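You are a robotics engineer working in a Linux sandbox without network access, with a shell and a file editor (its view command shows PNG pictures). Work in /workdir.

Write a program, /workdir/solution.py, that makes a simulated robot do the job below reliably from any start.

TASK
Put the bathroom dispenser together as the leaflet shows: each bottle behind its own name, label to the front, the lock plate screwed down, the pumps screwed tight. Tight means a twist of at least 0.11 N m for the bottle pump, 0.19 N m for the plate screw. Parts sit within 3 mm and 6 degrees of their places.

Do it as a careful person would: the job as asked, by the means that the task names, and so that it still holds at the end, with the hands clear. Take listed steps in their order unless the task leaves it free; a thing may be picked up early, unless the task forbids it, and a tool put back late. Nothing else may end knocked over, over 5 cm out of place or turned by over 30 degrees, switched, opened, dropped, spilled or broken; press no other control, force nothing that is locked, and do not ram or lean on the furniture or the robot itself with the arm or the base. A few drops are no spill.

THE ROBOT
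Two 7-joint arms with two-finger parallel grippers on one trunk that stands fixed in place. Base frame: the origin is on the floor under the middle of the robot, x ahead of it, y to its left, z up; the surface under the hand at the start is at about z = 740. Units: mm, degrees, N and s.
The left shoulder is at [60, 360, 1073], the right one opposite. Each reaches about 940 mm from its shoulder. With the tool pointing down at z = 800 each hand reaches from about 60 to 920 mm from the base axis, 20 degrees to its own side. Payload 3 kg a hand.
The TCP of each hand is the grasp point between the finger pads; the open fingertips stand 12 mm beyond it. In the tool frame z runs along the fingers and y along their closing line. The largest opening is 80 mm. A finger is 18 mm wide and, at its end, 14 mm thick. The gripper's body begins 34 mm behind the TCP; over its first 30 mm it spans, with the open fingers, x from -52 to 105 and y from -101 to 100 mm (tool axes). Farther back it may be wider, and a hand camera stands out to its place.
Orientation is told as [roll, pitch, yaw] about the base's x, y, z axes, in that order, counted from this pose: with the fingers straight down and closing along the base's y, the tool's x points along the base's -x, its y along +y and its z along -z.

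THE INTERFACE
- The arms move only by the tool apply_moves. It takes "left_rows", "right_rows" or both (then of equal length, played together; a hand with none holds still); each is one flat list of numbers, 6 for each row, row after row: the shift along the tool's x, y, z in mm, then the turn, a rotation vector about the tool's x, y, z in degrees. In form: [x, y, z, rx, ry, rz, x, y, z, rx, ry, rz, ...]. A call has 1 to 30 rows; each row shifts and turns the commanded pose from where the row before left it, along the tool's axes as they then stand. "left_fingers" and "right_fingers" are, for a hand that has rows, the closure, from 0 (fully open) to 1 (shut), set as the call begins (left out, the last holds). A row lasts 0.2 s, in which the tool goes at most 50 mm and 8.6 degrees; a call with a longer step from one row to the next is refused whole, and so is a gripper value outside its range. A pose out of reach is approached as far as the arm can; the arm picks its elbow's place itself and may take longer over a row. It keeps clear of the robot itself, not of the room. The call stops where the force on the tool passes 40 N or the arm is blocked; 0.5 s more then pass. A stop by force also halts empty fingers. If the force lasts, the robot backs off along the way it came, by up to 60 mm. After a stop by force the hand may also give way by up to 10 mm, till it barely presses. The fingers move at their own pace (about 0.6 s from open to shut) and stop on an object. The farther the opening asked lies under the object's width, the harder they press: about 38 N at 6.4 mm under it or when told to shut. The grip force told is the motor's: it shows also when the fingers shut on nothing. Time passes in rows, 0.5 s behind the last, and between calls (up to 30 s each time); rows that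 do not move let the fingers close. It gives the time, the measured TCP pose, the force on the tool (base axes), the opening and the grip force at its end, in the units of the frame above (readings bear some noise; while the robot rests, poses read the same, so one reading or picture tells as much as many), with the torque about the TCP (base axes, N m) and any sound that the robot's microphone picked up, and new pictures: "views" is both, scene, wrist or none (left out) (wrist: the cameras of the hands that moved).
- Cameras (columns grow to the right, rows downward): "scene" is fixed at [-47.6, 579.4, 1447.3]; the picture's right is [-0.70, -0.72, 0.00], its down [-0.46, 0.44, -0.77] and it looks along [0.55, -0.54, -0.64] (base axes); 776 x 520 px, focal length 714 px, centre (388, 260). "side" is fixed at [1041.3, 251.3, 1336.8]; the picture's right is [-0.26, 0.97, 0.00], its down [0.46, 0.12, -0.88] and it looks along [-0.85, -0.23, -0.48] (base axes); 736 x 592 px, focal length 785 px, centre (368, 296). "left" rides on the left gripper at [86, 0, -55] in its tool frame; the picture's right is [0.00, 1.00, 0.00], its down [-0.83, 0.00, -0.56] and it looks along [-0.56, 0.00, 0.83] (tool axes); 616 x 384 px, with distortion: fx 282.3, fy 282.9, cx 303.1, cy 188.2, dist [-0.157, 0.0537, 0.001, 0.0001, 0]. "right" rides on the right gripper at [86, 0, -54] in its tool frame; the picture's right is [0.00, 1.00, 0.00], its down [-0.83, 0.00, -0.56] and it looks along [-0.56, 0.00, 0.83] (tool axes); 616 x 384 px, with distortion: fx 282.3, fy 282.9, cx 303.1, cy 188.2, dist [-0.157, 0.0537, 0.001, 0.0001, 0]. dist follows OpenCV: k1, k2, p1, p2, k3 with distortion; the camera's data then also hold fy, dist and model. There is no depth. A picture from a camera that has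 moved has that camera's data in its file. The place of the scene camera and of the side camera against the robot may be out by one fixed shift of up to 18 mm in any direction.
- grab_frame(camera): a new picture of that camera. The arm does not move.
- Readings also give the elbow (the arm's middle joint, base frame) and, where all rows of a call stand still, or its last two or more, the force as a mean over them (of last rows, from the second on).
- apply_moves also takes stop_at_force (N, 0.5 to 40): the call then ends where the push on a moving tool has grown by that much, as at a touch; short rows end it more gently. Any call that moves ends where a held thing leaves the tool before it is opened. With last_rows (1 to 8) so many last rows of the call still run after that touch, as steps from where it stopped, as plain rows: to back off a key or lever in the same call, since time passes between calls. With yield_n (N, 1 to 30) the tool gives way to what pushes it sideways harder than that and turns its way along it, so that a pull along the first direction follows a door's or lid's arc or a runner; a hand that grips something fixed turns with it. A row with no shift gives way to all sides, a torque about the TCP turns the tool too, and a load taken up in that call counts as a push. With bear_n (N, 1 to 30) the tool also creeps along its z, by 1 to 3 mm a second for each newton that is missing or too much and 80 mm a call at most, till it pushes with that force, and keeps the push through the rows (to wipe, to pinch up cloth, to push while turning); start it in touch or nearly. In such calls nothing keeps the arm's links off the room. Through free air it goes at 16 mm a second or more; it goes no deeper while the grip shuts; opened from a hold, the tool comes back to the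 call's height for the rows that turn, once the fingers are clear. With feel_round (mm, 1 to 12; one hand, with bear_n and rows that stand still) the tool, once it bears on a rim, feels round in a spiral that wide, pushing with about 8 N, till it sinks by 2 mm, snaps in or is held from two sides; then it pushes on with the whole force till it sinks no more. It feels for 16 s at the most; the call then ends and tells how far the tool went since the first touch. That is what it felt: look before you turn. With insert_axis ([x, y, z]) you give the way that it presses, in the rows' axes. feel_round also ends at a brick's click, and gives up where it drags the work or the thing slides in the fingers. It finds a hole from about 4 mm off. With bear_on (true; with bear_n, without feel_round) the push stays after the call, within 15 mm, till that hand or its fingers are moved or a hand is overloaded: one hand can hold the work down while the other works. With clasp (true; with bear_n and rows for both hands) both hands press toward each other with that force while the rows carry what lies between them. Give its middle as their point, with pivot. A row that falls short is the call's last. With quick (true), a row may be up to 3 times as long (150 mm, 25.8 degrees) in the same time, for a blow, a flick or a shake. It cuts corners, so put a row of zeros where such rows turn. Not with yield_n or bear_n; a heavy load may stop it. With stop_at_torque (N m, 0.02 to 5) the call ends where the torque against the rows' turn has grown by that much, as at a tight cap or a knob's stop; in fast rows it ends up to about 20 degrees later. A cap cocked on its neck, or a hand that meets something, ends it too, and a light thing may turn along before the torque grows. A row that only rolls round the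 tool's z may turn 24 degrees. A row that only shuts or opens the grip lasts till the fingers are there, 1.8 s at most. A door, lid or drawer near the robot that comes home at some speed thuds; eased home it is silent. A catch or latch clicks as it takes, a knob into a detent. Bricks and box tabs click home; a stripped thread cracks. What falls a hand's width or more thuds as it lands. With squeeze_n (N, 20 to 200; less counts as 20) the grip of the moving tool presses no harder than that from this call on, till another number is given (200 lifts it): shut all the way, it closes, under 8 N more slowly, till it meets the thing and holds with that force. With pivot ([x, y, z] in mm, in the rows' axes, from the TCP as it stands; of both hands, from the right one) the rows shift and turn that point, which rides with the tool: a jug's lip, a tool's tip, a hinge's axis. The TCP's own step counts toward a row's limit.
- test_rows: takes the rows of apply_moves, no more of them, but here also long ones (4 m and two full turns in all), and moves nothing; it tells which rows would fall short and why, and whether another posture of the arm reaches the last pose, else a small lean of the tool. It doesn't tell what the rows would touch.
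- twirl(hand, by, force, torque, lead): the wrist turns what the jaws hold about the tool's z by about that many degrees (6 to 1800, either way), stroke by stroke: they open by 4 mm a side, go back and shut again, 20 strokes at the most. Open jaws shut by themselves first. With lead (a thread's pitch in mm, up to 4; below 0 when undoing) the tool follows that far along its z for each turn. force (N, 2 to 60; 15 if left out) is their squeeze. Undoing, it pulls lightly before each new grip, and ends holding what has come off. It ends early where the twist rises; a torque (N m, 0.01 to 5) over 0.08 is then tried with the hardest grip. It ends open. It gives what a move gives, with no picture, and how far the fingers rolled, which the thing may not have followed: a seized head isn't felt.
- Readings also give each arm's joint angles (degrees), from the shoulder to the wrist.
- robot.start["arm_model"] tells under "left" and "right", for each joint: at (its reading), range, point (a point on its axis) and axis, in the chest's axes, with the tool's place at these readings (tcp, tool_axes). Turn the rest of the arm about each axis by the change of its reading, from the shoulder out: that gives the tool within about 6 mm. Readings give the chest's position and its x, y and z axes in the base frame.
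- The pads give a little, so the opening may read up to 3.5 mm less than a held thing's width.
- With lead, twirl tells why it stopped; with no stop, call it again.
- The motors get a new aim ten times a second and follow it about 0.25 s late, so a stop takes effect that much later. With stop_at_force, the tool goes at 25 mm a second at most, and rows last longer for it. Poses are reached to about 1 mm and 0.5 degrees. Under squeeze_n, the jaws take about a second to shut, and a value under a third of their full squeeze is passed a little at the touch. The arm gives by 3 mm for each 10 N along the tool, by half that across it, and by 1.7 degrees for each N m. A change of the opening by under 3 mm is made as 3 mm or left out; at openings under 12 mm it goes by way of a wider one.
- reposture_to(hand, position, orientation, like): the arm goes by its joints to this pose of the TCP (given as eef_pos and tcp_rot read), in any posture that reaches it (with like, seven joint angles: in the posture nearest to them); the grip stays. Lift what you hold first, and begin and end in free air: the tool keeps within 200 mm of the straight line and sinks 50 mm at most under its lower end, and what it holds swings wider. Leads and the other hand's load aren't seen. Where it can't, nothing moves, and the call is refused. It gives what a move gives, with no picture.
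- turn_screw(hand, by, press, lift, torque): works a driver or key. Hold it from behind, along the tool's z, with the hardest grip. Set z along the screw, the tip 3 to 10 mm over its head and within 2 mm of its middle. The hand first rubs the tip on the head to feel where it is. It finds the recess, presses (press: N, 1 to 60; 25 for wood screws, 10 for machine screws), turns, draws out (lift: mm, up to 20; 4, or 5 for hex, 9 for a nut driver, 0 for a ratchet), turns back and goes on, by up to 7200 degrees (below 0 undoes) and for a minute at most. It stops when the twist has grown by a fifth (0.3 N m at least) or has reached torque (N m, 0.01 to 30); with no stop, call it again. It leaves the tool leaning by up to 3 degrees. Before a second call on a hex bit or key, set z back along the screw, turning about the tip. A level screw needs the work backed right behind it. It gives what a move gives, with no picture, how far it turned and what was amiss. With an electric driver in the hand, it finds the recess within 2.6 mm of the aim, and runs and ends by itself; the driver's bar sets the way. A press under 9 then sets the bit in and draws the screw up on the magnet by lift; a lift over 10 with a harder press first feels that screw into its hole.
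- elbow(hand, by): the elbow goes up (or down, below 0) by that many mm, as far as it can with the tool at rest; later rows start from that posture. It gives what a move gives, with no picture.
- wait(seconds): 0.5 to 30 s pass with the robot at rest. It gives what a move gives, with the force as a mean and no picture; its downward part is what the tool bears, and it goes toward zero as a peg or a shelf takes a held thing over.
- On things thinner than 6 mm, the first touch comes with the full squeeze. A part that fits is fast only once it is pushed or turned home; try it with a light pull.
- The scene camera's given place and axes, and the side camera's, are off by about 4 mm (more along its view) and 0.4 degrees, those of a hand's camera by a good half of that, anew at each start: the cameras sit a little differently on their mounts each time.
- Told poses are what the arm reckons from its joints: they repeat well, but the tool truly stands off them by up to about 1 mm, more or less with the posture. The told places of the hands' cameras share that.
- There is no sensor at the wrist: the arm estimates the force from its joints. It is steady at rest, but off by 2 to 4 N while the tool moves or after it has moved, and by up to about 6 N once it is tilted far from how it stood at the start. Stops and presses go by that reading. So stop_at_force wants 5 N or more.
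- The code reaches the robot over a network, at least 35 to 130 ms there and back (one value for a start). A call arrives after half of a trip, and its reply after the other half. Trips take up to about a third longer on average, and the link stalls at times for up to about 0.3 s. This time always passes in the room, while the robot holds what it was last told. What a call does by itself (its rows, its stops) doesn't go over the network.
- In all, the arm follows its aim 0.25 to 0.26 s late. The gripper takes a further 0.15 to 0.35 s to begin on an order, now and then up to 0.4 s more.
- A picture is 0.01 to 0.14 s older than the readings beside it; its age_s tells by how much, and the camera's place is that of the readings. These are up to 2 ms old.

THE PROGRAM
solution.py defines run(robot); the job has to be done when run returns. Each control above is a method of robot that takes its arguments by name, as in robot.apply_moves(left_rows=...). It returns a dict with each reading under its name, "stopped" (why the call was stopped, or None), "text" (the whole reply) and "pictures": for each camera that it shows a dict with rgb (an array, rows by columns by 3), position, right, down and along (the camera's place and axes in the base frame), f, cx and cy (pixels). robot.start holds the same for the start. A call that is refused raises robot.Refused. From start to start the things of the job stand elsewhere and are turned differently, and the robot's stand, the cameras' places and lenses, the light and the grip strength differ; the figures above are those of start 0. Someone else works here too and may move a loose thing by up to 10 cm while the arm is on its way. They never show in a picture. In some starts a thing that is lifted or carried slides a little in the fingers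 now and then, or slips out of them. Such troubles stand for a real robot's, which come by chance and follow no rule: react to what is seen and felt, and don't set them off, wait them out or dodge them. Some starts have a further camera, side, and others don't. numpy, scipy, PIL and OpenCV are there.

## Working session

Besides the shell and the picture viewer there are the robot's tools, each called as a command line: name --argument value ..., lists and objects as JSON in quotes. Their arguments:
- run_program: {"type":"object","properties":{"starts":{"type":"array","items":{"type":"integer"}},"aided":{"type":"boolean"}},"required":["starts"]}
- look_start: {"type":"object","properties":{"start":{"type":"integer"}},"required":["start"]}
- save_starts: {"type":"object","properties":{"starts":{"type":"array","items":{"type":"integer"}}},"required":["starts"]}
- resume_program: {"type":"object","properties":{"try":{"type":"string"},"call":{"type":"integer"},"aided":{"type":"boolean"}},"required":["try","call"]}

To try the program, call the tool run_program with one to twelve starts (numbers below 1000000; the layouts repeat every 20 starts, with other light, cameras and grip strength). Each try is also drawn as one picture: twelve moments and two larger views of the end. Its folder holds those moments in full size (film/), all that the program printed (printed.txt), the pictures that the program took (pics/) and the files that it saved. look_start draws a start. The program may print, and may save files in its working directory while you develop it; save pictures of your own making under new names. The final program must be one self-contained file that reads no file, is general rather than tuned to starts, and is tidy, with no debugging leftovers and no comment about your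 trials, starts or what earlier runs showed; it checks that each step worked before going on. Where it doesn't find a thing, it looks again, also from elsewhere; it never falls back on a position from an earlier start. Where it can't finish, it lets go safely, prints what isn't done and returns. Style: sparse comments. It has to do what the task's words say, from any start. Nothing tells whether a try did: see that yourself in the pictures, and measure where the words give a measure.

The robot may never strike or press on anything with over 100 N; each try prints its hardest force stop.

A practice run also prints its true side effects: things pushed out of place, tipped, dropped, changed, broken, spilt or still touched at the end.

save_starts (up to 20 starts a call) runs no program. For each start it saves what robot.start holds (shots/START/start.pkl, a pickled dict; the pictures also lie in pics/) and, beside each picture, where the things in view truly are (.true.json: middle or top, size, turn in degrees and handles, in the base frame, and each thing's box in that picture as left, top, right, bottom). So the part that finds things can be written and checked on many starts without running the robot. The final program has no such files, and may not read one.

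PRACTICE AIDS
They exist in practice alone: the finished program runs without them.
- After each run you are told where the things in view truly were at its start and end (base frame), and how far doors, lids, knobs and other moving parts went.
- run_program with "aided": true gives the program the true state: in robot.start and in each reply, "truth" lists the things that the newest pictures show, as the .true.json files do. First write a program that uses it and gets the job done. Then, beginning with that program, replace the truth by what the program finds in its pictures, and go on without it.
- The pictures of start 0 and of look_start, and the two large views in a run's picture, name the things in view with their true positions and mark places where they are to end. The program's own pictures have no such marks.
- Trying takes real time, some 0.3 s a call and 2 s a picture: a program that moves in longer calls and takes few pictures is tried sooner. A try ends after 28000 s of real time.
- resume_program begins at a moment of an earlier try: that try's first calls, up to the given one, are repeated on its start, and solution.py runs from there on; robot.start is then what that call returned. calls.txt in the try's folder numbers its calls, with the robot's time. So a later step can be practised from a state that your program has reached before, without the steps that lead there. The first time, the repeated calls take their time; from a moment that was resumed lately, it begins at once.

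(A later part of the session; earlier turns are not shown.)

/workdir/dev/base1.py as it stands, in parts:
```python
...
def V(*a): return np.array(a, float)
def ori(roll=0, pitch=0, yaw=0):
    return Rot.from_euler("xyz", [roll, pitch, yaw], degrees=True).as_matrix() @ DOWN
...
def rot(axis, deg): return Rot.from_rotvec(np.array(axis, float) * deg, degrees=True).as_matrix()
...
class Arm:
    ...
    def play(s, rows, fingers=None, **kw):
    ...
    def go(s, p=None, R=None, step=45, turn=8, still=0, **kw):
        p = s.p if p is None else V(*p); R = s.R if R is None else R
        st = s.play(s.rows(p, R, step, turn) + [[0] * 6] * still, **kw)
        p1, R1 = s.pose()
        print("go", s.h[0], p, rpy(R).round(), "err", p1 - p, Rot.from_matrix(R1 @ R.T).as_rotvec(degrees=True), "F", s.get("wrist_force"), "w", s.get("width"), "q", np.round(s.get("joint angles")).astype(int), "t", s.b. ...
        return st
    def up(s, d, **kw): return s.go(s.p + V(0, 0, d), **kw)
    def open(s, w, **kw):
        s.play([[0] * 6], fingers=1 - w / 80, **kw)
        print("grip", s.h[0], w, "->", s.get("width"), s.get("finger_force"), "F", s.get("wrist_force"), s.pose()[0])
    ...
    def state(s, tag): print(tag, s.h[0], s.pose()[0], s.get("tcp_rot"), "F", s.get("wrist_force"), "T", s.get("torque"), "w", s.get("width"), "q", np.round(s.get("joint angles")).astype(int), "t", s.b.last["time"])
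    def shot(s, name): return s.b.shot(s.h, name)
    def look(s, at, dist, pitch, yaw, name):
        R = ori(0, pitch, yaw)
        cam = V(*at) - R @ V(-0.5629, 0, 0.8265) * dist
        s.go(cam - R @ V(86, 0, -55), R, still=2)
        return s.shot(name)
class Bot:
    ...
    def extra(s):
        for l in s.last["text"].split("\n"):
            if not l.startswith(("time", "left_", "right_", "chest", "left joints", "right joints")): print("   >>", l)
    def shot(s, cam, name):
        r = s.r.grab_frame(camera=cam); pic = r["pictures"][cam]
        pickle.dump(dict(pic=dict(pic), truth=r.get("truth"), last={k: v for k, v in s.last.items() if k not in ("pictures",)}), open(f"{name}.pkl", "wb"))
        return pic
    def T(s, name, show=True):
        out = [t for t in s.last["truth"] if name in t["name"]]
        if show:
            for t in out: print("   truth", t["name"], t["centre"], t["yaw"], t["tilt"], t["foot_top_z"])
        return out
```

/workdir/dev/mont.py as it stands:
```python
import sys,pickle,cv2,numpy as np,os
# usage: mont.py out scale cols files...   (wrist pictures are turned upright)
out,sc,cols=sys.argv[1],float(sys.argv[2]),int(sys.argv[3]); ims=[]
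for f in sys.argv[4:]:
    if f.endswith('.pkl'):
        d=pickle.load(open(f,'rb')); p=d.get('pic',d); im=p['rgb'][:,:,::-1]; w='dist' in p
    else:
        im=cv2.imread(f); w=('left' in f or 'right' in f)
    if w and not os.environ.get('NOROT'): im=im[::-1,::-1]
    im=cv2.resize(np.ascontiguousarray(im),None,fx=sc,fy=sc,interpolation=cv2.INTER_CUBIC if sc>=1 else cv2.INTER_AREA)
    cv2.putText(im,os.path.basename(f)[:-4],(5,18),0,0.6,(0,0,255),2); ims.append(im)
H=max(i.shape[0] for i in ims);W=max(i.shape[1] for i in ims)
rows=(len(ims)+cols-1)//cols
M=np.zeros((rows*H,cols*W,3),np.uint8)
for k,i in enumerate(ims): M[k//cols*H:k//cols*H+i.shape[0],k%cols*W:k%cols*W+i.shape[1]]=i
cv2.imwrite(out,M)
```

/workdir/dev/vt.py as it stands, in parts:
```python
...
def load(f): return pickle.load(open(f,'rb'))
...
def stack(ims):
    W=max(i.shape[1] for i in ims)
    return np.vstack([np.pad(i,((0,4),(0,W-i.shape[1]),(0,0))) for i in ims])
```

```bash
cd /workdir; R=runs/004_start6; grep -v "stops so far" $R/printed.txt | sed -n '4,20p;42,72p' | cut -c1-230; python3 dev/mont.py viz/a.png 1.0 3 $R/bottle_side.pkl $R/held_lotion.pkl $R/above_shower.pkl $R/held_plate.pkl $R/hole_l.pkl $R/hole_l2.pkl $R/screw_f.pkl $R/held_screw.pkl $R/above_screw.pkl
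```

```text
go l [380.1 255.  919. ] [  0. -25.   0.] err [-0.2  0.1 -0.1] [ 0.  -0.   0.1] F [-1.3, -1.0, 0.5] w 80.1 q [-19 -32  65 173  75  12 -26] t 5.4
go l [ 400.  250. 1040.] [0. 0. 0.] err [-0.8  0.7  0.6] [ 0.  -0.3  0.1] F [0.5, -1.2, -1.0] w 80.1 q [-33 -48  47 153  36  68 -12] t 6.8
   truth lotion dispenser bottle [468.0, 255.0, 817.0] -90.0 0 [750.0, 884.0]
go l [ 468.  255. 1010.] [  0.   0. -90.] err [ 0.3 -0.4 -0.1] [ 0.1 -0.  -0.5] F [-0.8, -0.6, 0.0] w 66.1 q [-24 -22  38 146  17  52 -89] t 9.7
go l [468. 255. 861.] [  0.   0. -90.] err [ 0.6 -0.7  0.2] [ 0.2  0.1 -0.1] F [2.0, -2.1, 0.1] w 66.1 q [-32   5  45 152  -8  25 -70] t 11.5
grip l 0 -> 49.0 42.9 F [2.4, -2.6, 0.0] [468.6 254.2 861.3]
go l [ 468.  255. 1011.] [  0.   0. -90.] err [ 0.2 -0.4  0.5] [ 0.1 -0.  -0.2] F [1.3, -1.7, -0.3] w 49.0 q [-27 -23  41 146  18  53 -90] t 14.2
   truth lotion dispenser bottle [467.0, 255.0, 966.0] -90.0 0 [899.0, 1033.0]
go l [ 563.  -20. 1011.] [  0.   0. -90.] err [ 0.5 -0.7 -0.1] [ 0.1  0.  -0. ] F [0.1, -0.3, -0.6] w 49.0 q [ -9  27  53 103 -24  62 -38] t 16.2
go l [563. -20. 905.] [  0.   0. -90.] err [ 0.  -0.3  0.6] [ 0.1 -0.  -0.1] F [1.5, -1.0, -0.3] w 49.0 q [ -4  35  45 107 -32  51 -33] t 17.8
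   truth lotion dispenser bottle [563.0, -20.0, 862.0] -90.0 0 [795.0, 929.0]
   >> stopped in row 9 (left hand): the force on the tool changed by as much as was asked; the commanded pose now lies on the row's line, as far along as the tool got
go l [563. -20. 865.] [  0.   0. -90.] err [ 0.3 -0.9  7.4] [ 0.1  0.1 -0.1] F [-0.1, 0.5, 2.0] w 49.0 q [ -2  38  43 107 -34  48 -32] t 20.4
   truth lotion dispenser bottle [563.0, -20.0, 829.0] -90.0 0 [762.0, 896.0]
grip l 64 -> 64.0 0.2 F [0.1, 0.3, 1.3] [563.2 -21.  872.4]
   truth lotion dispenser bottle [563.0, -20.0, 829.0] -90.0 0 [762.0, 896.0]
go l [ 563.  -20. 1011.] [ -0.   0. -90.] err [-0.4  0.8 -0.8] [-0.  -0.   0.1] F [1.0, -2.2, -0.4] w 64.0 q [ -8  26  51 104 -22  61 -39] t 22.9
go l [ 563.  120. 1011.] [  0.   0. -90.] err [-0.8 -0.6 -1.3] [-0.2 -0.2  0. ] F [1.6, 0.3, -0.5] w 49.3 q [-30  10  57 121 -10  54 -57] t 47.2
go l [563. 120. 905.] [  0.   0. -90.] err [-0.8 -0.3 -0.9] [-0.1 -0.3  0. ] F [1.1, -1.6, 0.6] w 49.3 q [-23  23  49 125 -26  42 -47] t 48.8
   truth shampoo dispenser bottle [562.0, 119.0, 863.0] -90.0 1 [796.0, 931.0]
   >> stopped in row 9 (left hand): the force on the tool changed by as much as was asked; the commanded pose now lies on the row's line, as far along as the tool got
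go l [563. 120. 865.] [  0.   0. -90.] err [-0.6 -0.3  5. ] [-0.1 -0.1 -0.1] F [-1.5, 0.4, 1.0] w 49.3 q [-20  27  45 125 -30  39 -44] t 51.4
   truth shampoo dispenser bottle [563.0, 119.0, 829.0] -90.0 1 [762.0, 897.0]
grip l 64 -> 64.0 0.2 F [-0.1, 0.1, 0.4] [562.5 119.7 870. ]
   truth shampoo dispenser bottle [563.0, 120.0, 829.0] -90.0 0 [762.0, 896.0]
go l [ 563.  120. 1011.] [  0.  -0. -90.] err [ 0.7  0.7 -1.1] [-0.  -0.1  0.1] F [-0.3, -0.9, 0.4] w 64.0 q [-30  10  57 121 -10  54 -58] t 54.6
   truth lock plate [458.0, 50.0, 764.0] -90.0 0 [762.0, 767.0]
   truth plate screw [378.0, 195.0, 762.0] -90.0 0 [754.0, 770.0]
   truth plate screw [378.0, 135.0, 762.0] -90.0 0 [754.0, 770.0]
go l [ 458.   85. 1000.] [  0.   0. -90.] err [ 0.7  0.2 -1. ] [-0.2 -0.3  0. ] F [0.6, 0.5, 0.9] w 64.0 q [-28 -12  61 136  13  50 -65] t 55.9
   >> stopped in row 6 (left hand): the force on the tool passed its limit at 40 N (the readings are from after the stop); the commanded pose is now the measured one
go l [458.  85. 768.] [  0.   0. -90.] err [ 1.2 -0.8 69.1] [-0.1 -0.2 -0.1] F [-0.2, -0.1, 3.5] w 64.0 q [-16  23  47 138 -34  30 -31] t 57.6
grip l 0 -> 0.0 32.9 F [3.0, -0.2, 0.2] [459.6  84.7 838.2]
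go l [459.2  84.2 997.1] [  0.  -0. -90.] err [ 1.3 -0.2  1. ] [0.  0.3 0.1] F [0.3, 0.5, -2.0] w 0.0 q [-31 -12  65 136  14  50 -66] t 61.4
   truth lock plate [458.0, 50.0, 764.0] -90.0 0 [762.0, 767.0]
go l [563.  85. 928.] [  0.  -0. -90.] err [ 0.1 -0.9  0.4] [0.2 0.6 0. ] F [0.3, 0.5, 1.4] w 0.0 q [-23  25  54 120 -27  48 -43] t 62.6
go l [563.  85. 904.] [  0.  -0. -90.] err [ 0.3 -0.2  0.7] [0.2 0.4 0.1] F [-1.0, 0.4, 0.1] w 0.0 q [-20  27  51 120 -30  46 -41] t 63.8
   truth lock plate [458.0, 50.0, 764.0] -90.0 0 [762.0, 767.0]
go l [563.  85. 874.] [  0.  -0. -90.] err [ 0.6 -0.4  1. ] [0.2 0.4 0.1] F [1.0, 0.8, 1.2] w 0.0 q [-18  30  47 120 -33  43 -39] t 65.6
   truth lock plate [458.0, 50.0, 764.0] -90.0 0 [762.0, 767.0]
grip l 60 -> 60.2 0.0 F [1.0, 0.8, 1.3] [563.6  84.8 875. ]
   truth lock plate [458.0, 50.0, 764.0] -90.0 0 [762.0, 767.0]
go l [563.  85. 974.] [  0.  -0. -90.] err [0.2 0.2 1.2] [0.  0.2 0.1] F [1.2, 0.0, -0.9] w 60.2 q [-26  19  57 119 -20  52 -48] t 68.1
go l [563. 172. 930.] [0. 0. 0.] err [ 0.3 -0.1 -0.1] [-0.   0.3  0.3] F [2.6, -0.1, -0.9] w 60.2 q [-20  13  41 129 -12  43  29] t 71.4
go l [603.  172.  913.3] [ 0. 34.  0.] err [ 0.7 -0.2 -0. ] [-0.   0.3  0.2] F [2.9, -1.4, 3.0] w 60.2 q [-13  41  37  89 -10  89  27] t 73.4
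go l [463. 172. 980.] [0. 0. 0.] err [ 1.4 -0.2  0.7] [-0.   0.2  0.1] F [0.9, -0.2, 0.1] w 60.2 q [-21 -14  46 144  14  47  15] t 75.8
   truth plate screw [378.0, 195.0, 762.0] -90.0 0 [754.0, 770.0]
   truth plate screw [378.0, 135.0, 762.0] -90.0 0 [754.0, 770.0]
```

View /workdir/viz/a.png

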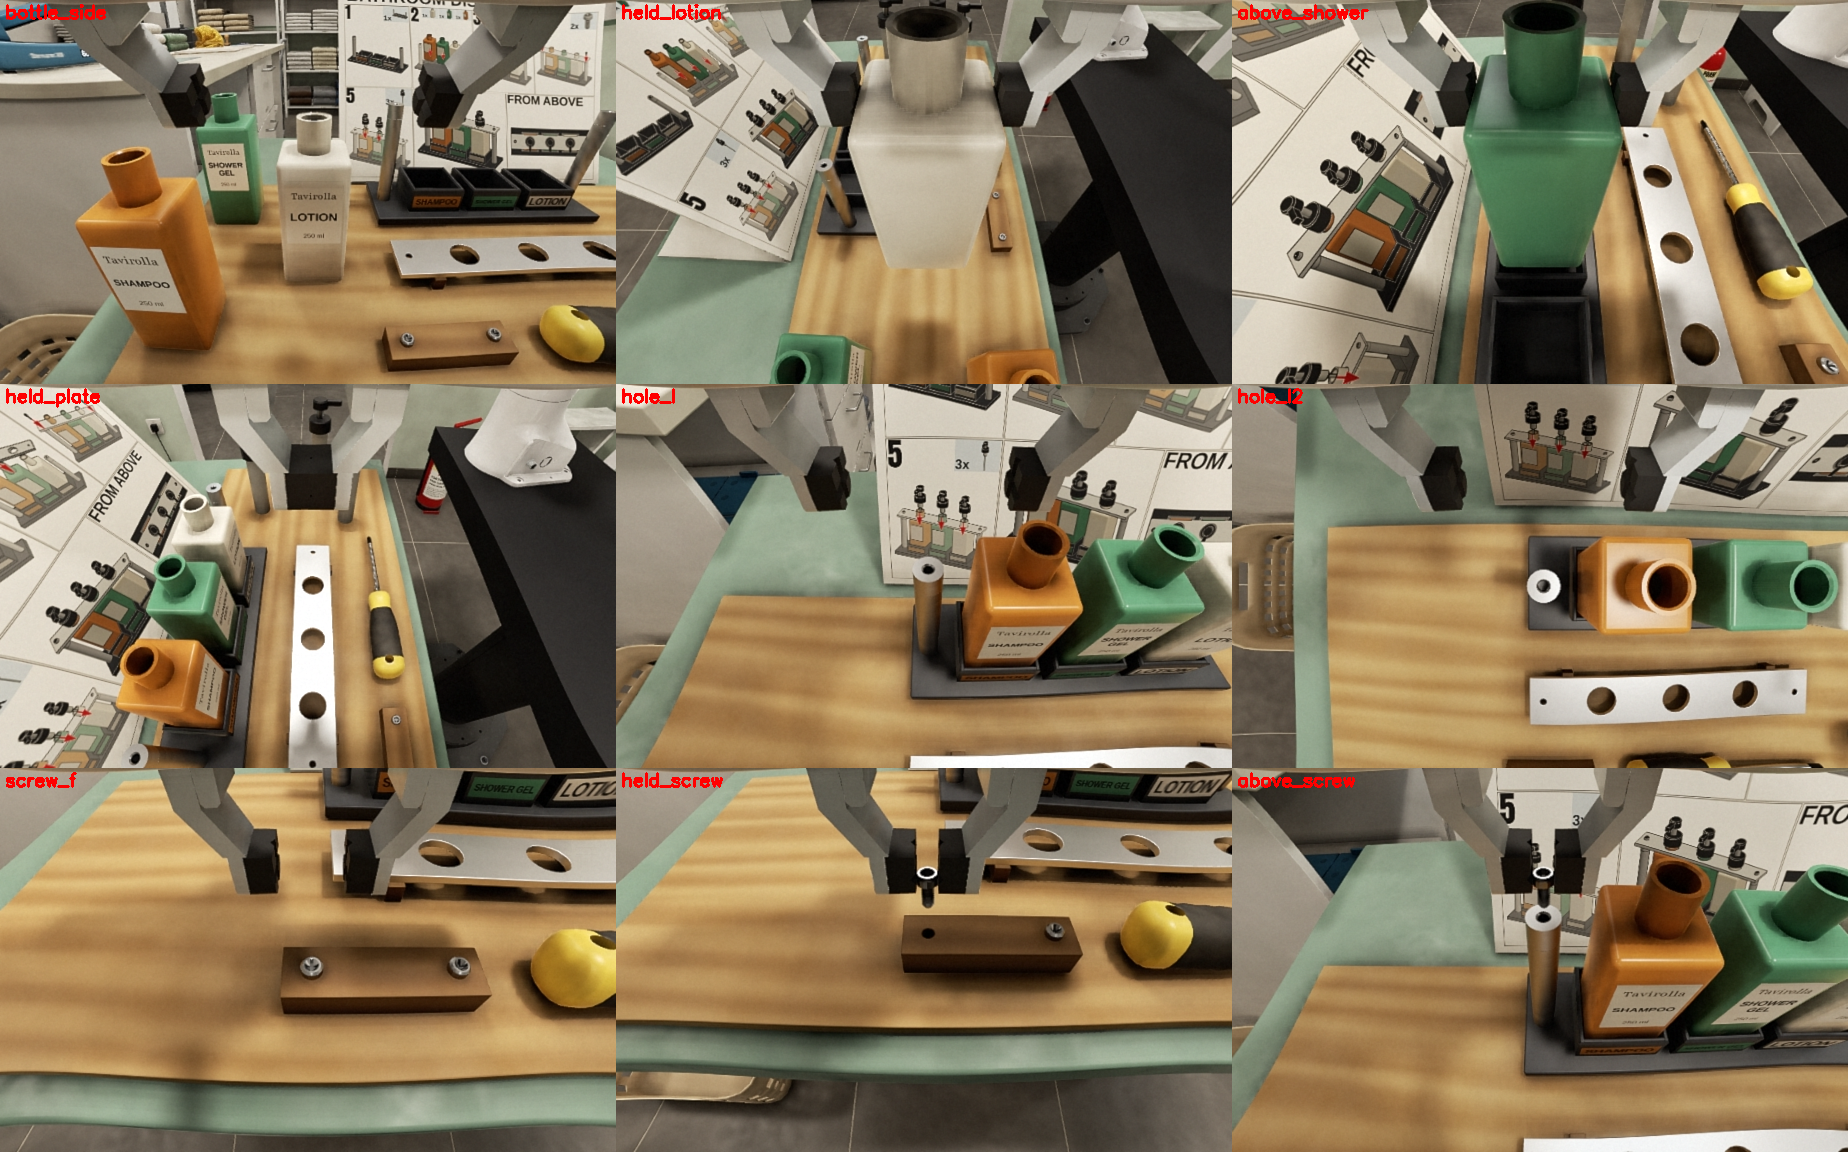

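```bash
cd /workdir; sed -i 's/"left joints", "right joints"))/"left joints", "right joints", "stops so far"))/' dev/base1.py; cat > dev/e4.py <<'EOF'
def run(robot):
    b = Bot(robot); L, R = b.L, b.R
    H = V(*b.T("holder")[0]["centre"]); H[2] = 0
    L.go([400, 350, 1040], ori())
    P = V(*b.T("lock")[0]["centre"])
    R.go([P[0], P[1] - 35, 1040], ori(0, 0, 90), fingers=1 - 64 / 80)
    R.go([P[0], P[1] - 35, 768], still=2)
    R.open(0, squeeze_n=60)
    R.up(200); b.T("lock"); R.shot("held_plate")
    R.go([380, -330, 1000])
    for name, dy in (("lotion", -70), ("shower", 0), ("shampoo", 70)):
        c = V(*b.T(name, False)[0]["centre"])
        L.go([c[0], c[1], 1010], ori(0, 0, -90), fingers=1 - 66 / 80)
        L.go([c[0], c[1], 861], still=2)
        L.open(0, squeeze_n=40)
        L.up(150)
        L.go(H + V(0, dy, 1011))
        L.go(H + V(0, dy, 861 + 44), still=2)
        L.go(H + V(0, dy, 861 + 8), step=5, stop_at_force=8)
        L.open(64); b.T(name)
        L.go(H + V(0, dy, 1011))
    L.go([400, 350, 1040], ori())
    print("PLATE")
    R.go(H + V(0, -35, 950))
    R.go(H + V(0, -35, 904), still=2); b.T("lock"); R.shot("above_plate")
    R.go(H + V(0, -35, 874), step=5, stop_at_force=8); b.T("lock")
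    R.open(60); b.T("lock")
    R.up(100)
    R.go([450, -330, 1050])
    L.go(H + V(0, 122, 960), ori())
    L.go(H + V(0, 122, 930), ori(), still=2); L.shot("hole_l")
    L.look(H + V(0, 122, 877), 130, 34, 0, "hole_l2")
    L.go(H + V(-100, 122, 980), ori())
    for k, dy in enumerate((122, -122)):
        S = V(*[t for t in b.T("plate screw", False) if t["centre"][2] < 800][0]["centre"])
        L.go([S[0], S[1], 940], ori(), fingers=1 - 24 / 80)
        L.go([S[0], S[1], 790], ori(), still=2)
        L.go([S[0], S[1], 776.5], step=5, stop_at_force=6)
        L.open(0, squeeze_n=30); b.T("plate screw")
        L.up(30); L.shot(f"held_screw{k}"); b.T("plate screw")
        L.up(130)
        L.go(H + V(0, dy, 937))
        L.go(H + V(0, dy, 903), still=2); L.shot(f"above_screw{k}"); b.T("plate screw")
        L.go(H + V(0, dy, 886), step=2, stop_at_force=6); b.T("plate screw"); L.shot(f"in_screw{k}")
        L.play([[0] * 6] * 3, bear_n=5, feel_round=3); L.state("feel"); b.T("plate screw"); b.T("lock")
        L.open(20); b.T("plate screw")
        L.up(25, still=2); L.shot(f"left_screw{k}")
        L.up(40)
EOF
cat dev/base1.py dev/e4.py > solution.py
```

```text
(no output)
```

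run_program --starts '[6]' --aided true

```text
start 6: the program ran to its end; ended at 123 s after 82 calls; force stops 1, the hardest at 40 N; side effects: none; picture: runs/005_start6/film.png
truly, at the start (base frame, mm): shampoo dispenser bottle middle [403.0, 350.0, 817.0], turned -90.0 degrees; shower gel dispenser bottle middle [548.0, 340.0, 817.0], turned -90.0 degrees; lotion dispenser bottle middle [468.0, 255.0, 817.0], turned -90.0 degrees; lock plate middle [458.0, 50.0, 764.0], turned -90.0 degrees; bottle pump middle [401.0, -155.0, 823.0], turned -90.0 degrees; bottle pump middle [441.0, -245.0, 823.0], turned -90.0 degrees; bottle pump middle [531.0, -175.0, 823.0], turned -90.0 degrees; plate screw middle [378.0, 195.0, 762.0], turned -90.0 degrees; plate screw middle [378.0, 135.0, 762.0], turned -90.0 degrees; dispenser leaflet middle [732.0, 8.0, 873.0], turned -90.0 degrees; dispenser holder middle [563.0, 50.0, 811.0], turned -90.0 degrees; dispenser job board middle [478.0, 50.0, 800.0], turned -90.0 degrees; cross screwdriver middle [378.0, -10.0, 765.0], turned -90.0 degrees
truly, at the end (base frame, mm): shampoo dispenser bottle middle [562.0, 120.0, 829.0], turned -92.0 degrees; shower gel dispenser bottle middle [561.0, 50.0, 829.0], turned -92.0 degrees; lotion dispenser bottle middle [559.0, -20.0, 829.0], turned -91.0 degrees; lock plate middle [562.0, 51.0, 875.0], turned -91.0 degrees; bottle pump middle [401.0, -155.0, 823.0], turned -90.0 degrees; bottle pump middle [441.0, -245.0, 823.0], turned -90.0 degrees; bottle pump middle [531.0, -175.0, 823.0], turned -90.0 degrees; plate screw middle [563.0, 172.0, 878.0], turned -87.0 degrees; plate screw middle [559.0, -72.0, 878.0], turned -88.0 degrees; dispenser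 holder middle [561.0, 50.0, 811.0], turned -91.0 degrees; dispenser leaflet middle [732.0, 8.0, 873.0], turned -90.0 degrees; dispenser job board middle [478.0, 50.0, 800.0], turned -90.0 degrees; cross screwdriver middle [378.0, -10.0, 765.0], turned -90.0 degrees
w 24.1 q [ 16  17  14 155 -24   9  53] t 106.3
grip l 0 -> 8.0 32.4 F [-0.2, -0.1, 0.1] [378.3 135.1 778.3]
   truth plate screw [563.0, 172.0, 878.0] -86.0 0 [870.0, 886.0]
   truth plate screw [378.0, 136.0, 762.0] -87.0 1 [754.0, 770.0]
go l [378.3 135.2 808.3] [ 0.  0. -0.] err [ 0.  -0.2  0.5] [-0.  -0.1  0. ] F [1.4, -2.0, -1.9] w 8.0 q [ 10  11  22 157 -16  14  47] t 108.6
   truth plate screw [563.0, 172.0, 878.0] -86.0 0 [870.0, 886.0]
   truth plate screw [378.0, 136.0, 792.0] -87.0 1 [784.0, 800.0]
go l [378.3 135.2 938.3] [ 0.  0. -0.] err [-1.3 -0.7 -0.3] [-0.1 -0.1  0. ] F [1.3, -0.6, -2.1] w 8.0 q [  9 -16  28 157  12  38  26] t 109.8
go l [563. -72. 937.] [ 0.  0. -0.] err [-0.5  0.   0.2] [0.2 0.1 0.1] F [1.3, 0.1, -0.4] w 8.0 q [ 17  31  28  99 -17  54  51] t 111.7
go l [563. -72. 903.] [ 0.  0. -0.] err [-0.5 -0.6 -0.1] [ 0.1 -0.1 -0. ] F [1.4, -1.5, 0.5] w 8.0 q [ 18  34  26 100 -19  50  52] t 112.9
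   truth plate screw [563.0, 172.0, 878.0] -86.0 0 [870.0, 886.0]
   truth plate screw [563.0, -72.0, 887.0] -87.0 1 [879.0, 895.0]
   >> stopped in row 6 (left hand): the force on the tool changed by as much as was asked; the commanded pose now lies on the row's line, as far along as the tool got
go l [563. -72. 886.] [ 0.  0. -0.] err [-0.6  0.   8.2] [ 0.1 -0.1 -0. ] F [1.6, -0.6, 1.1] w 8.0 q [ 18  35  26 100 -19  50  52] t 114.8
   truth plate screw [563.0, 172.0, 878.0] -86.0 0 [870.0, 886.0]
   truth plate screw [562.0, -72.0, 878.0] -87.0 0 [870.0, 886.0]
   >> the left tool went since the first touch: [-3.4, -0.2, 0.0]
   >> stopped in row 3 (left hand): it sank and bears again, or is held from two sides; the commanded pose is now the measured one
feel l [559.  -72.4 894. ] [-0.2, -0.4, -0.1] F [-2.4, 0.1, -2.4] T [0.06, 0.14, -0.11] w 8.0 q [ 18  34  26 101 -19  49  53] t 119.7
   truth plate screw [564.0, 172.0, 879.0] -87.0 0 [871.0, 887.0]
   truth plate screw [559.0, -72.0, 879.0] -88.0 0 [871.0, 887.0]
   truth lock plate [562.0, 51.0, 875.0] -91.0 0 [873.0, 878.0]
grip l 20 -> 19.9 0.1 F [2.3, -0.2, -0.7] [560.3 -72.  895.3]
   truth plate screw [563.0, 172.0, 878.0] -87.0 0 [870.0, 886.0]
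   truth plate screw [559.0, -72.0, 878.0] -88.0 0 [870.0, 886.0]
go l [559.  -72.4 919. ] [-0. -0. -0.] err [1.2 0.4 0.7] [0. 0. 0.] F [-0.7, -0.5, 0.2] w 19.9 q [ 17  32  27 101 -18  51  52] t 121.8
go l [559.  -72.4 959. ] [-0. -0. -0.] err [1.7 1.  1.1] [-0.  -0.   0.1] F [1.2, -1.0, -1.4] w 19.9 q [ 17  28  28 100 -16  55  50] t 122.6
```

```bash
cd /workdir; R=runs/005_start6; cat $R/printed.txt | sed -n '5,9p' | cut -c1-200; sed -n '/PLATE/,/t 106/p' $R/printed.txt | cut -c1-210 | grep -v "762.0\]"; python3 dev/mont.py viz/a.png 1.0 3 $R/held_plate.pkl $R/above_plate.pkl $R/hole_l.pkl $R/hole_l2.pkl $R/above_screw0.pkl $R/left_screw0.pkl
```

```text
go r [458.  15. 768.] [ 0.  0. 90.] err [ 0.6  0.3 -0.9] [-0.  -0.2 -0.2] F [-0.9, -0.1, -1.4] w 64.0 q [ 30  33  11 126 -16  23 -35] t 6.2
grip r 0 -> 43.0 42.6 F [-1.2, 0.3, -1.8] [458.3  15.2 767.1]
go r [458.  15. 968.] [ 0.  0. 90.] err [-0.5  0.  -1.4] [-0.1 -0.1 -0.2] F [0.9, 2.7, -4.1] w 43.0 q [ 24   8  20 126  -4  47 -44] t 9.4
   truth lock plate [457.0, 50.0, 964.0] -90.0 0 [961.0, 967.0]
go r [ 380. -330. 1000.] [ 0.  0. 90.] err [-0.5  0.5 -0.8] [ 0.1 -0.1 -0.2] F [1.3, 2.1, -3.0] w 43.0 q [  9 -37  -4 164  -3  52 -82] t 11.6
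PLATE
go r [563.  15. 950.] [ 0.  0. 90.] err [ 0.   0.1 -2.2] [-0.  -0.1 -0.1] F [-0.2, 1.5, -2.1] w 43.0 q [ 26  22  12 109  -6  50 -49] t 68.1
go r [563.  15. 904.] [ 0.  0. 90.] err [ 1.  -0.7 -0.9] [-0.  -0.1 -0.2] F [-0.3, 1.2, -2.7] w 43.0 q [ 26  26  12 110  -7  45 -48] t 69.4
   truth lock plate [564.0, 49.0, 900.0] -90.0 0 [898.0, 903.0]
   >> stopped in row 6 (right hand): the force on the tool changed by as much as was asked; the commanded pose now lies on the row's line, as far along as the tool got
go r [563.  15. 874.] [ 0.  0. 90.] err [ 1.1 -0.2  3.4] [-0.  -0.1 -0.2] F [-0.4, 0.6, -1.7] w 43.0 q [ 26  28  11 110  -8  42 -48] t 71.6
   truth lock plate [564.0, 50.0, 875.0] -90.0 0 [872.0, 878.0]
grip r 60 -> 60.2 0.0 F [-0.6, 0.3, -2.2] [564.1  14.7 877.3]
   truth lock plate [564.0, 50.0, 875.0] -90.0 0 [872.0, 877.0]
go r [564.1  14.8 977.4] [-0.  0. 90.] err [-0.3 -0.9 -0.5] [0. 0. 0.] F [-0.7, 1.5, -1.5] w 60.2 q [ 25  20  13 107  -5  54 -50] t 73.7
go r [ 450. -330. 1050.] [-0.  0. 90.] err [1.1 0.3 0. ] [0. 0. 0.] F [-0.8, 1.3, -1.6] w 60.2 q [  8 -26  -3 148  -2  58 -84] t 76.8
go l [563. 172. 960.] [0. 0. 0.] err [-0.3 -0.8 -0.2] [ 0.1  0.1 -0.1] F [0.4, 0.7, 1.2] w 64.0 q [ 10   7  10 128  -2  46  22] t 78.5
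go l [563. 172. 930.] [0. 0. 0.] err [0.1 0.3 0.1] [-0.1 -0.1 -0. ] F [1.3, -1.9, -0.2] w 64.0 q [ 10  10  10 129  -2  41  22] t 79.7
go l [603.  172.  913.3] [ 0. 34.  0.] err [ 0.4 -0.5  0.5] [-0.2  0.1 -0.3] F [2.9, -0.5, 2.0] w 64.0 q [ 8 36 10 90  4 88 16] t 81.7
go l [463. 172. 980.] [0. 0. 0.] err [0.2 1.  0. ] [-0.3 -0.4  0.1] F [2.6, -1.3, -0.9] w 64.0 q [ 11 -11  14 145   4  45  22] t 83.3
go l [378. 195. 940.] [0. 0. 0.] err [0.3 0.1 0.6] [-0.4 -0.4  0.1] F [2.6, -1.6, 1.5] w 24.1 q [ 14 -21  14 162   9  38  21] t 84.4
go l [378. 195. 790.] [0. 0. 0.] err [-0.2 -0.7  0.1] [-0.2 -0.3 -0. ] F [1.7, 0.1, 0.3] w 24.1 q [ 14  11  10 162 -15   7  38] t 86.2
   >> stopped in row 3 (left hand): the force on the tool passed its limit at 40 N (the readings are from after the stop); the commanded pose is now the measured one
go l [378.  195.  776.5] [0. 0. 0.] err [ 1.2 -0.3  1.6] [-0.2 -0.3 -0. ] F [2.1, -1.9, 1.0] w 24.1 q [ 16  14   7 161 -18   5  40] t 87.5
grip l 0 -> 8.0 31.4 F [1.3, -0.4, -0.7] [379.2 194.6 778.2]
go l [379.2 194.7 808.1] [-0. -0.  0.] err [-0.1  0.2  0.2] [-0.2  0.  -0. ] F [1.8, -0.9, -0.3] w 8.0 q [  9   7  16 163  -9  10  34] t 89.8
   truth plate screw [378.0, 195.0, 792.0] -90.0 1 [784.0, 800.0]
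go l [379.2 194.7 938.1] [-0. -0.  0.] err [ 0.3  0.  -0.2] [-0.3  0.  -0. ] F [1.5, -1.3, 0.3] w 8.0 q [ 10 -21  20 162  12  38  19] t 91.0
go l [563. 172. 937.] [-0. -0.  0.] err [0.4 1.  0.1] [0.  0.2 0. ] F [-1.0, -0.2, 0.2] w 8.0 q [  3   9  17 129  -4  42  23] t 92.6
go l [563. 172. 903.] [-0. -0.  0.] err [-0.1  0.   0.5] [-0.1  0.  -0. ] F [0.2, -1.2, 0.2] w 8.0 q [  4  13  17 130  -6  37  24] t 93.7
   truth plate screw [562.0, 172.0, 887.0] -90.0 1 [879.0, 895.0]
   >> stopped in row 3 (left hand): the force on the tool changed by as much as was asked; the commanded pose now lies on the row's line, as far along as the tool got
go l [563. 172. 886.] [-0. -0.  0.] err [ 0.   0.  15.7] [-0.1  0.  -0. ] F [1.1, -1.1, 0.3] w 8.0 q [  4  13  17 130  -6  37  25] t 95.0
   truth plate screw [562.0, 172.0, 886.0] -90.0 1 [877.0, 894.0]
   >> the left tool went since the first touch: [-0.8, 0.2, -7.1]
   >> stopped in row 3 (left hand): it sank and bears again, or is held from two sides; the commanded pose is now the measured one
feel l [562.2 172.5 894.6] [-0.3, -0.5, 0.0] F [0.8, 0.1, 0.0] T [0.13, 0.12, -0.19] w 8.0 q [  4  14  16 130  -6  36  25] t 98.2
   truth plate screw [563.0, 172.0, 878.0] -86.0 0 [870.0, 886.0]
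   truth lock plate [563.0, 51.0, 875.0] -91.0 0 [872.0, 877.0]
grip l 20 -> 19.9 0.2 F [0.5, 0.0, -0.4] [562.2 172.5 894.6]
   truth plate screw [563.0, 172.0, 878.0] -86.0 0 [870.0, 886.0]
go l [562.2 172.5 919.6] [-0. -0. -0.] err [ 0.1  0.  -0.1] [0. 0. 0.] F [1.8, 0.4, 0.5] w 19.9 q [  4  11  17 130  -5  39  24] t 100.7
go l [562.2 172.5 959.6] [-0. -0. -0.] err [-0.2  0.1  0.5] [-0.1 -0.  -0. ] F [1.7, 0.8, -0.2] w 19.9 q [  3   6  17 129  -2  44  22] t 101.5
go l [378. 135. 940.] [0. 0. 0.] err [-0.2  0.7 -0.5] [-0.2 -0.3  0.1] F [0.9, -1.5, 1.4] w 24.1 q [ 13 -16  24 157  10  38  28] t 103.0
go l [378. 135. 790.] [0. 0. 0.] err [-0.2  0.5 -0.4] [ 0.   0.1 -0.1] F [0.9, -0.2, 1.2] w 24.1 q [ 14  14  16 156 -22  11  51] t 104.8
   >> stopped in row 3 (left hand): the force on the tool changed by as much as was asked; the commanded pose now lies on the row's line, as far along as the tool got
go l [378.  135.  776.5] [-0.  0. -0.] err [0.3 0.2 1.8] [ 0.   0.1 -0.1] F [0.0, 0.6, 1.3] w 24.1 q [ 16  17  14 155 -24   9  53] t 106.3
```

View /workdir/viz/a.png

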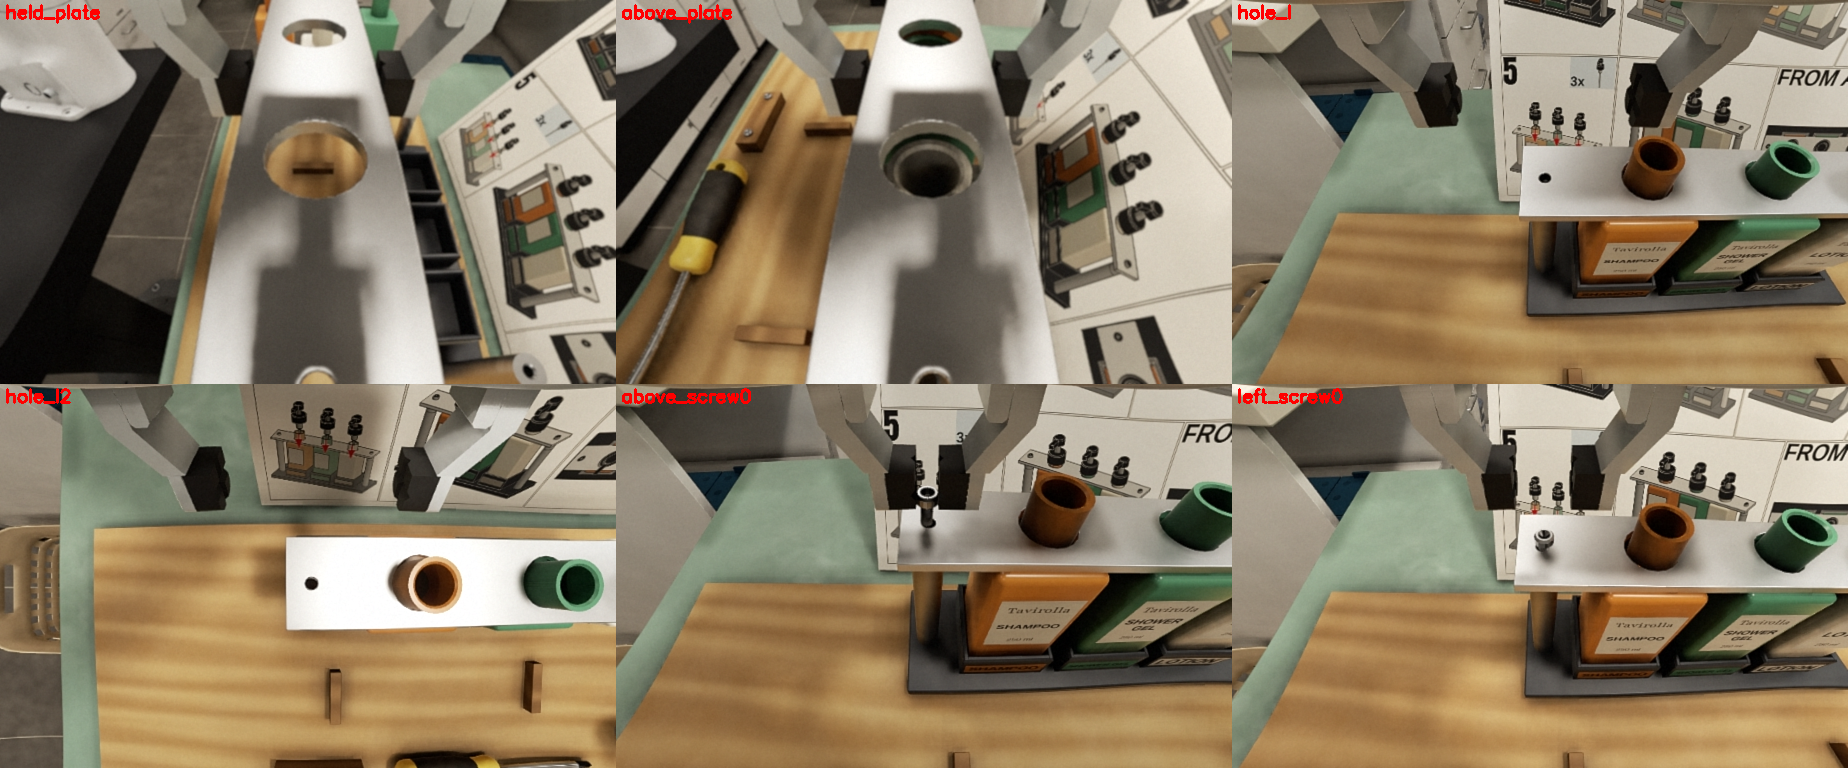

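```bash
cd /workdir; cat > dev/kin.py <<'EOF'
class Chain:
    """Kinematics of one arm, for many joint vectors at once."""
    def __init__(self, model, chest):
        self.at = np.radians(model["at"]); self.lo, self.hi = np.radians(model["range"]).T
        self.point = np.array(model["point"]) + chest
        self.axis = np.array(model["axis"]); self.axis /= np.linalg.norm(self.axis, axis=1)[:, None]
        self.tcp = np.array(model["tcp"]) + chest
        self.tool = Rot.from_matrix(np.array(model["tool_axes"]).T).as_matrix()
    def forward(self, q):
        n = len(q); R = np.tile(np.eye(3), (n, 1, 1)); t = np.zeros((n, 3)); pts = []; axes = []
        for j in range(7):
            pts.append(R @ self.point[j] + t); axes.append(R @ self.axis[j])
            R = R @ Rot.from_rotvec((q[:, j] - self.at[j])[:, None] * self.axis[j]).as_matrix()
            t = pts[-1] - R @ self.point[j]
        return R @ self.tcp + t, R @ self.tool, np.stack(pts, 1), np.stack(axes, 1)
    def solve(self, p, R, q, steps=40):
        q = q.copy()
        for _ in range(steps):
            tp, tR, pts, axes = self.forward(q)
            e = np.hstack([(p - tp) / 300, Rot.from_matrix(R @ tR.transpose(0, 2, 1)).as_rotvec()])
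            J = np.concatenate([np.cross(axes, tp[:, None] - pts) / 300, axes], 2)
            d = (J @ np.linalg.solve(J.transpose(0, 2, 1) @ J + 1e-3 * np.eye(6), e[..., None]))[..., 0]
            d *= np.minimum(1, 0.5 / (np.abs(d).max(1, keepdims=True) + 1e-9))
            q = np.clip(q + d, self.lo, self.hi)
        return q, np.linalg.norm(e, axis=1) < 0.004
EOF
cat > dev/k1.py <<'EOF'
exec(open('dev/base1.py').read()); exec(open('dev/kin.py').read())
s=pickle.load(open('shots/0/start.pkl','rb'))
C={h:Chain(s['arm_model'][h],V(0,0,1073)) for h in('left','right')}
rng=np.random.default_rng(0)
def best(h,p,R,n=60,show=True):
    c=C[h]; q0=np.radians(V(15,10,5,120,0,55,0))+rng.normal(size=(n,7))*np.radians(V(30,20,30,10,50,30,90))
    q,ok=c.solve(V(*p),R,np.clip(q0,c.lo,c.hi))
    if not ok.any(): return None
    q=q[ok]; m=np.degrees(np.minimum(q-c.lo,c.hi-q)).min(1); el=c.forward(q)[2][:,3]
    good=el[:,2]>1150
    if not good.any(): return None
    i=np.argmax(np.where(good,np.minimum(m,25)+el[:,2]/50,-99))
    return np.degrees(q[i]).round().astype(int), round(m[i]), el[i].round()
if __name__=='__main__':
    print(C['left'].forward(np.radians([[16,17,14,155,-24,9,53]]))[:2])
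    for B in [(378,-100),(378,0),(428,50),(478,50),(478,-150),(528,-150),(578,0)]:
        print(B)
        g=(B[0]-100,B[1]-55,766)
        print('  L pick yaw90',best('left',g,ori(0,0,90)),' R pick',best('right',g,ori(0,0,90)))
        for dy in(122,-122):
            t=(B[0]+85,B[1]+dy,1072)
            print('  screw',dy,'L',best('left',t,ori(0,0,-60)),'R',best('right',t,ori(0,0,60)))
EOF
python3 dev/k1.py
```

```text
(array([[377.5, 131.7, 778.7]]), array([[[-1.,  0.,  0.],
        [ 0.,  1., -0.],
        [-0., -0., -1.]]]))
(378, -100)
  L pick yaw90 (array([  43,   36,   21,  122,  -28,   27, -183]), 26, array([ 220.,  168., 1283.]))  R pick (array([  21,   27,   34,  147,  125,  -18, -164]), 15, array([ 233., -244., 1325.]))
  screw 122 L (array([ 40,  -4,   0, 123,   0,  61, -20]), 51, array([ 108.,  320., 1394.])) R (array([ 45,   1,  -1, 117,   0,  62, -17]), 57, array([ 125., -298., 1387.]))
  screw -122 L (array([55, 30,  0, 77,  0, 74, -5]), 69, array([ 190.,  173., 1307.])) R (array([ 19, -21,  -1, 141,   0,  60, -41]), 33, array([  26., -373., 1398.]))
(378, 0)
  L pick yaw90 (array([  31,   29,   25,  139,  -39,   19, -180]), 29, array([ 229.,  219., 1315.]))  R pick (array([-56, -36, 126, 150,  78,  29, -90]), 24, array([ -12., -137., 1300.]))
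  screw 122 L (array([ 31, -14,   0, 134,   0,  60, -29]), 40, array([  65.,  357., 1400.])) R (array([ 50,  14,   0, 100,   0,  66, -10]), 74, array([ 160., -240., 1360.]))
  screw -122 L (array([ 51,  14,  -1, 100,   0,  66, -10]), 74, array([ 159.,  240., 1360.])) R (array([ 30, -14,   0, 134,   0,  60, -30]), 40, array([  65., -356., 1400.]))
(428, 50)
  L pick yaw90 (array([  14,   29,   32,  141,  -48,   20, -182]), 27, array([ 259.,  266., 1314.]))  R pick (array([ 52,  23,   0, 146,  -1,  12, -37]), 28, array([ 181., -202., 1332.]))
  screw 122 L (array([ 22, -10,   1, 130,   0,  60, -38]), 44, array([  86.,  349., 1398.])) R (array([ 48,  28,   2,  80,  -1,  73, -10]), 71, array([ 205., -195., 1315.]))
  screw -122 L (array([ 44,  13,   0, 101,   0,  66, -16]), 73, array([ 171.,  254., 1361.])) R (array([ 33,  -2,   0, 121,   0,  61, -28]), 53, array([ 121., -321., 1391.]))
(478, 50)
  L pick yaw90 (array([   3,   35,   39,  134,  -53,   27, -184]), 25, array([ 292.,  295., 1293.]))  R pick (array([ 47,  25,   1, 140,  -1,  15, -41]), 34, array([ 202., -205., 1323.]))
  screw 122 L (array([ 19,  -2,   2, 121,   0,  61, -40]), 53, array([ 128.,  334., 1391.])) R (array([ 46,  36,   0,  67,   0,  78, -13]), 61, array([ 233., -178., 1282.]))
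  screw -122 L (array([ 40,  20,   1,  91,   0,  69, -19]), 79, array([ 202.,  239., 1341.])) R (array([ 30,   5,   0, 112,   0,  63, -30]), 62, array([ 157., -304., 1380.]))
(478, -150)
  L pick yaw90 (array([  27,   53,   37,  100,  -44,   43, -183]), 26, array([ 298.,  185., 1212.]))  R pick (array([-27,  24,  38, 155, -69,  16, -14]), 19, array([ 251., -400., 1335.]))
  screw 122 L (array([ 37,  15,   0,  98,   0,  66, -22]), 76, array([ 189.,  261., 1357.])) R (array([ 34,   9,   0, 106,   0,  64, -27]), 68, array([ 171., -287., 1371.]))
  screw -122 L None R (array([  9,  -6,   1, 126,   0,  61, -50]), 48, array([ 107., -351., 1396.]))
(528, -150)
  L pick yaw90 (array([  18,   62,   47,   92,  -55,   52, -184]), 25, array([ 332.,  209., 1173.]))  R pick (array([  79,   30,  -44,  148,   66,   22, -115]), 26, array([ 156., -163., 1315.]))
  screw 122 L (array([ 35,  23,   0,  87,   0,  70, -25]), 76, array([ 222.,  246., 1333.])) R (array([ 31,  17,   0,  96,   0,  67, -29]), 78, array([ 207., -272., 1351.]))
  screw -122 L None R (array([ 10,   2,  -1, 116,   0,  62, -51]), 58, array([ 153., -345., 1386.]))
(578, 0)
  L pick yaw90 (array([100,  62, -58, 111,  70,  52,  94]), 25, array([  75.,   53., 1185.]))  R pick (array([ 36,  29,   0, 132,   0,  19, -54]), 42, array([ 242., -226., 1309.]))
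  screw 122 L (array([ 21,  18,   0,  95,   0,  68, -38]), 79, array([ 222.,  297., 1350.])) R (array([ 39,  51,  -1,  40,   0,  88, -21]), 34, array([ 292., -174., 1207.]))
  screw -122 L (array([ 38,  51,   1,  41,   0,  88, -21]), 35, array([ 293.,  175., 1208.])) R (array([ 21,  18,   1,  95,   0,  68, -38]), 79, array([ 222., -297., 1349.]))
```

```bash
cd /workdir; tail -2 runs/005_start6/calls.txt; cat > dev/e5.py <<'EOF'
def run(robot):
    b = Bot(robot); L, R = b.L, b.R
    R.go([450, -380, 1080], ori())
    L.go([430, 60, 1000], ori(0, 0, -90))
    D = V(*b.T("driver")[0]["centre"]); E = D + V(0, 102, 0)
    g = E + V(0, -92, 0)
    L.go([g[0], g[1], 1000], ori(0, 0, -180), fingers=1 - 50 / 80)
    L.go([g[0], g[1], 950], ori(0, 0, 90))
    L.go([g[0], g[1], 840], still=2); L.shot("drv_above")
    L.go([g[0], g[1], 766], step=20, still=2); L.shot("drv_at")
    L.open(0, squeeze_n=200); b.T("driver")
    L.up(60); b.T("driver"); L.shot("drv_held")
    L.go([400, 40, 1000]); L.go([400, 40, 1000], ori(0, 0, -180)); L.go([400, 40, 1000], ori(0, 0, -90)); b.T("driver")
    d = V(0, 0.7071, -0.7071); E = V(400, -40, 1080)
    L.go(E + 92 * d, ori(0, 0, -90)); L.go(E + 92 * d, rot([1, 0, 0], -45) @ ori(0, 0, -90), still=2); b.T("driver")
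    R.go(E - 50 * d, ori(45, 0, 0), fingers=1 - 56 / 80, still=2); R.shot("ho_far")
    R.go(E + 29 * d, step=20, still=2); R.shot("ho_near"); b.shot("scene", "ho_scene")
    R.open(0, squeeze_n=200); L.state("L"); b.T("driver")
    L.open(56); R.state("R"); b.T("driver")
    L.go(L.p - 80 * L.R[:, 2], still=2); R.shot("ho_done"); L.shot("ho_done_l")
    L.go([400, 330, 1050], ori())
    R.go([400, 0, 1090], ori(0, 0, 0), still=2); b.T("driver"); R.shot("drv_down")
    L.look([400, 0, 980], 260, -56, -90, "drv_side")
    R.go([400, 0, 1090], ori(0, 0, 90), still=2); b.T("driver"); L.shot("drv_side2")
    R.go([400, 0, 1090], ori(0, 0, 180), still=2); b.T("driver"); L.shot("drv_side3")
    R.go([400, 0, 1090], ori(0, 0, 60), still=2)
    L.go([400, 400, 1050], ori())
EOF
cat dev/base1.py dev/e5.py > solution.py
```

```text
81 121.8 s grab_frame
82 122.6 s apply_moves
```

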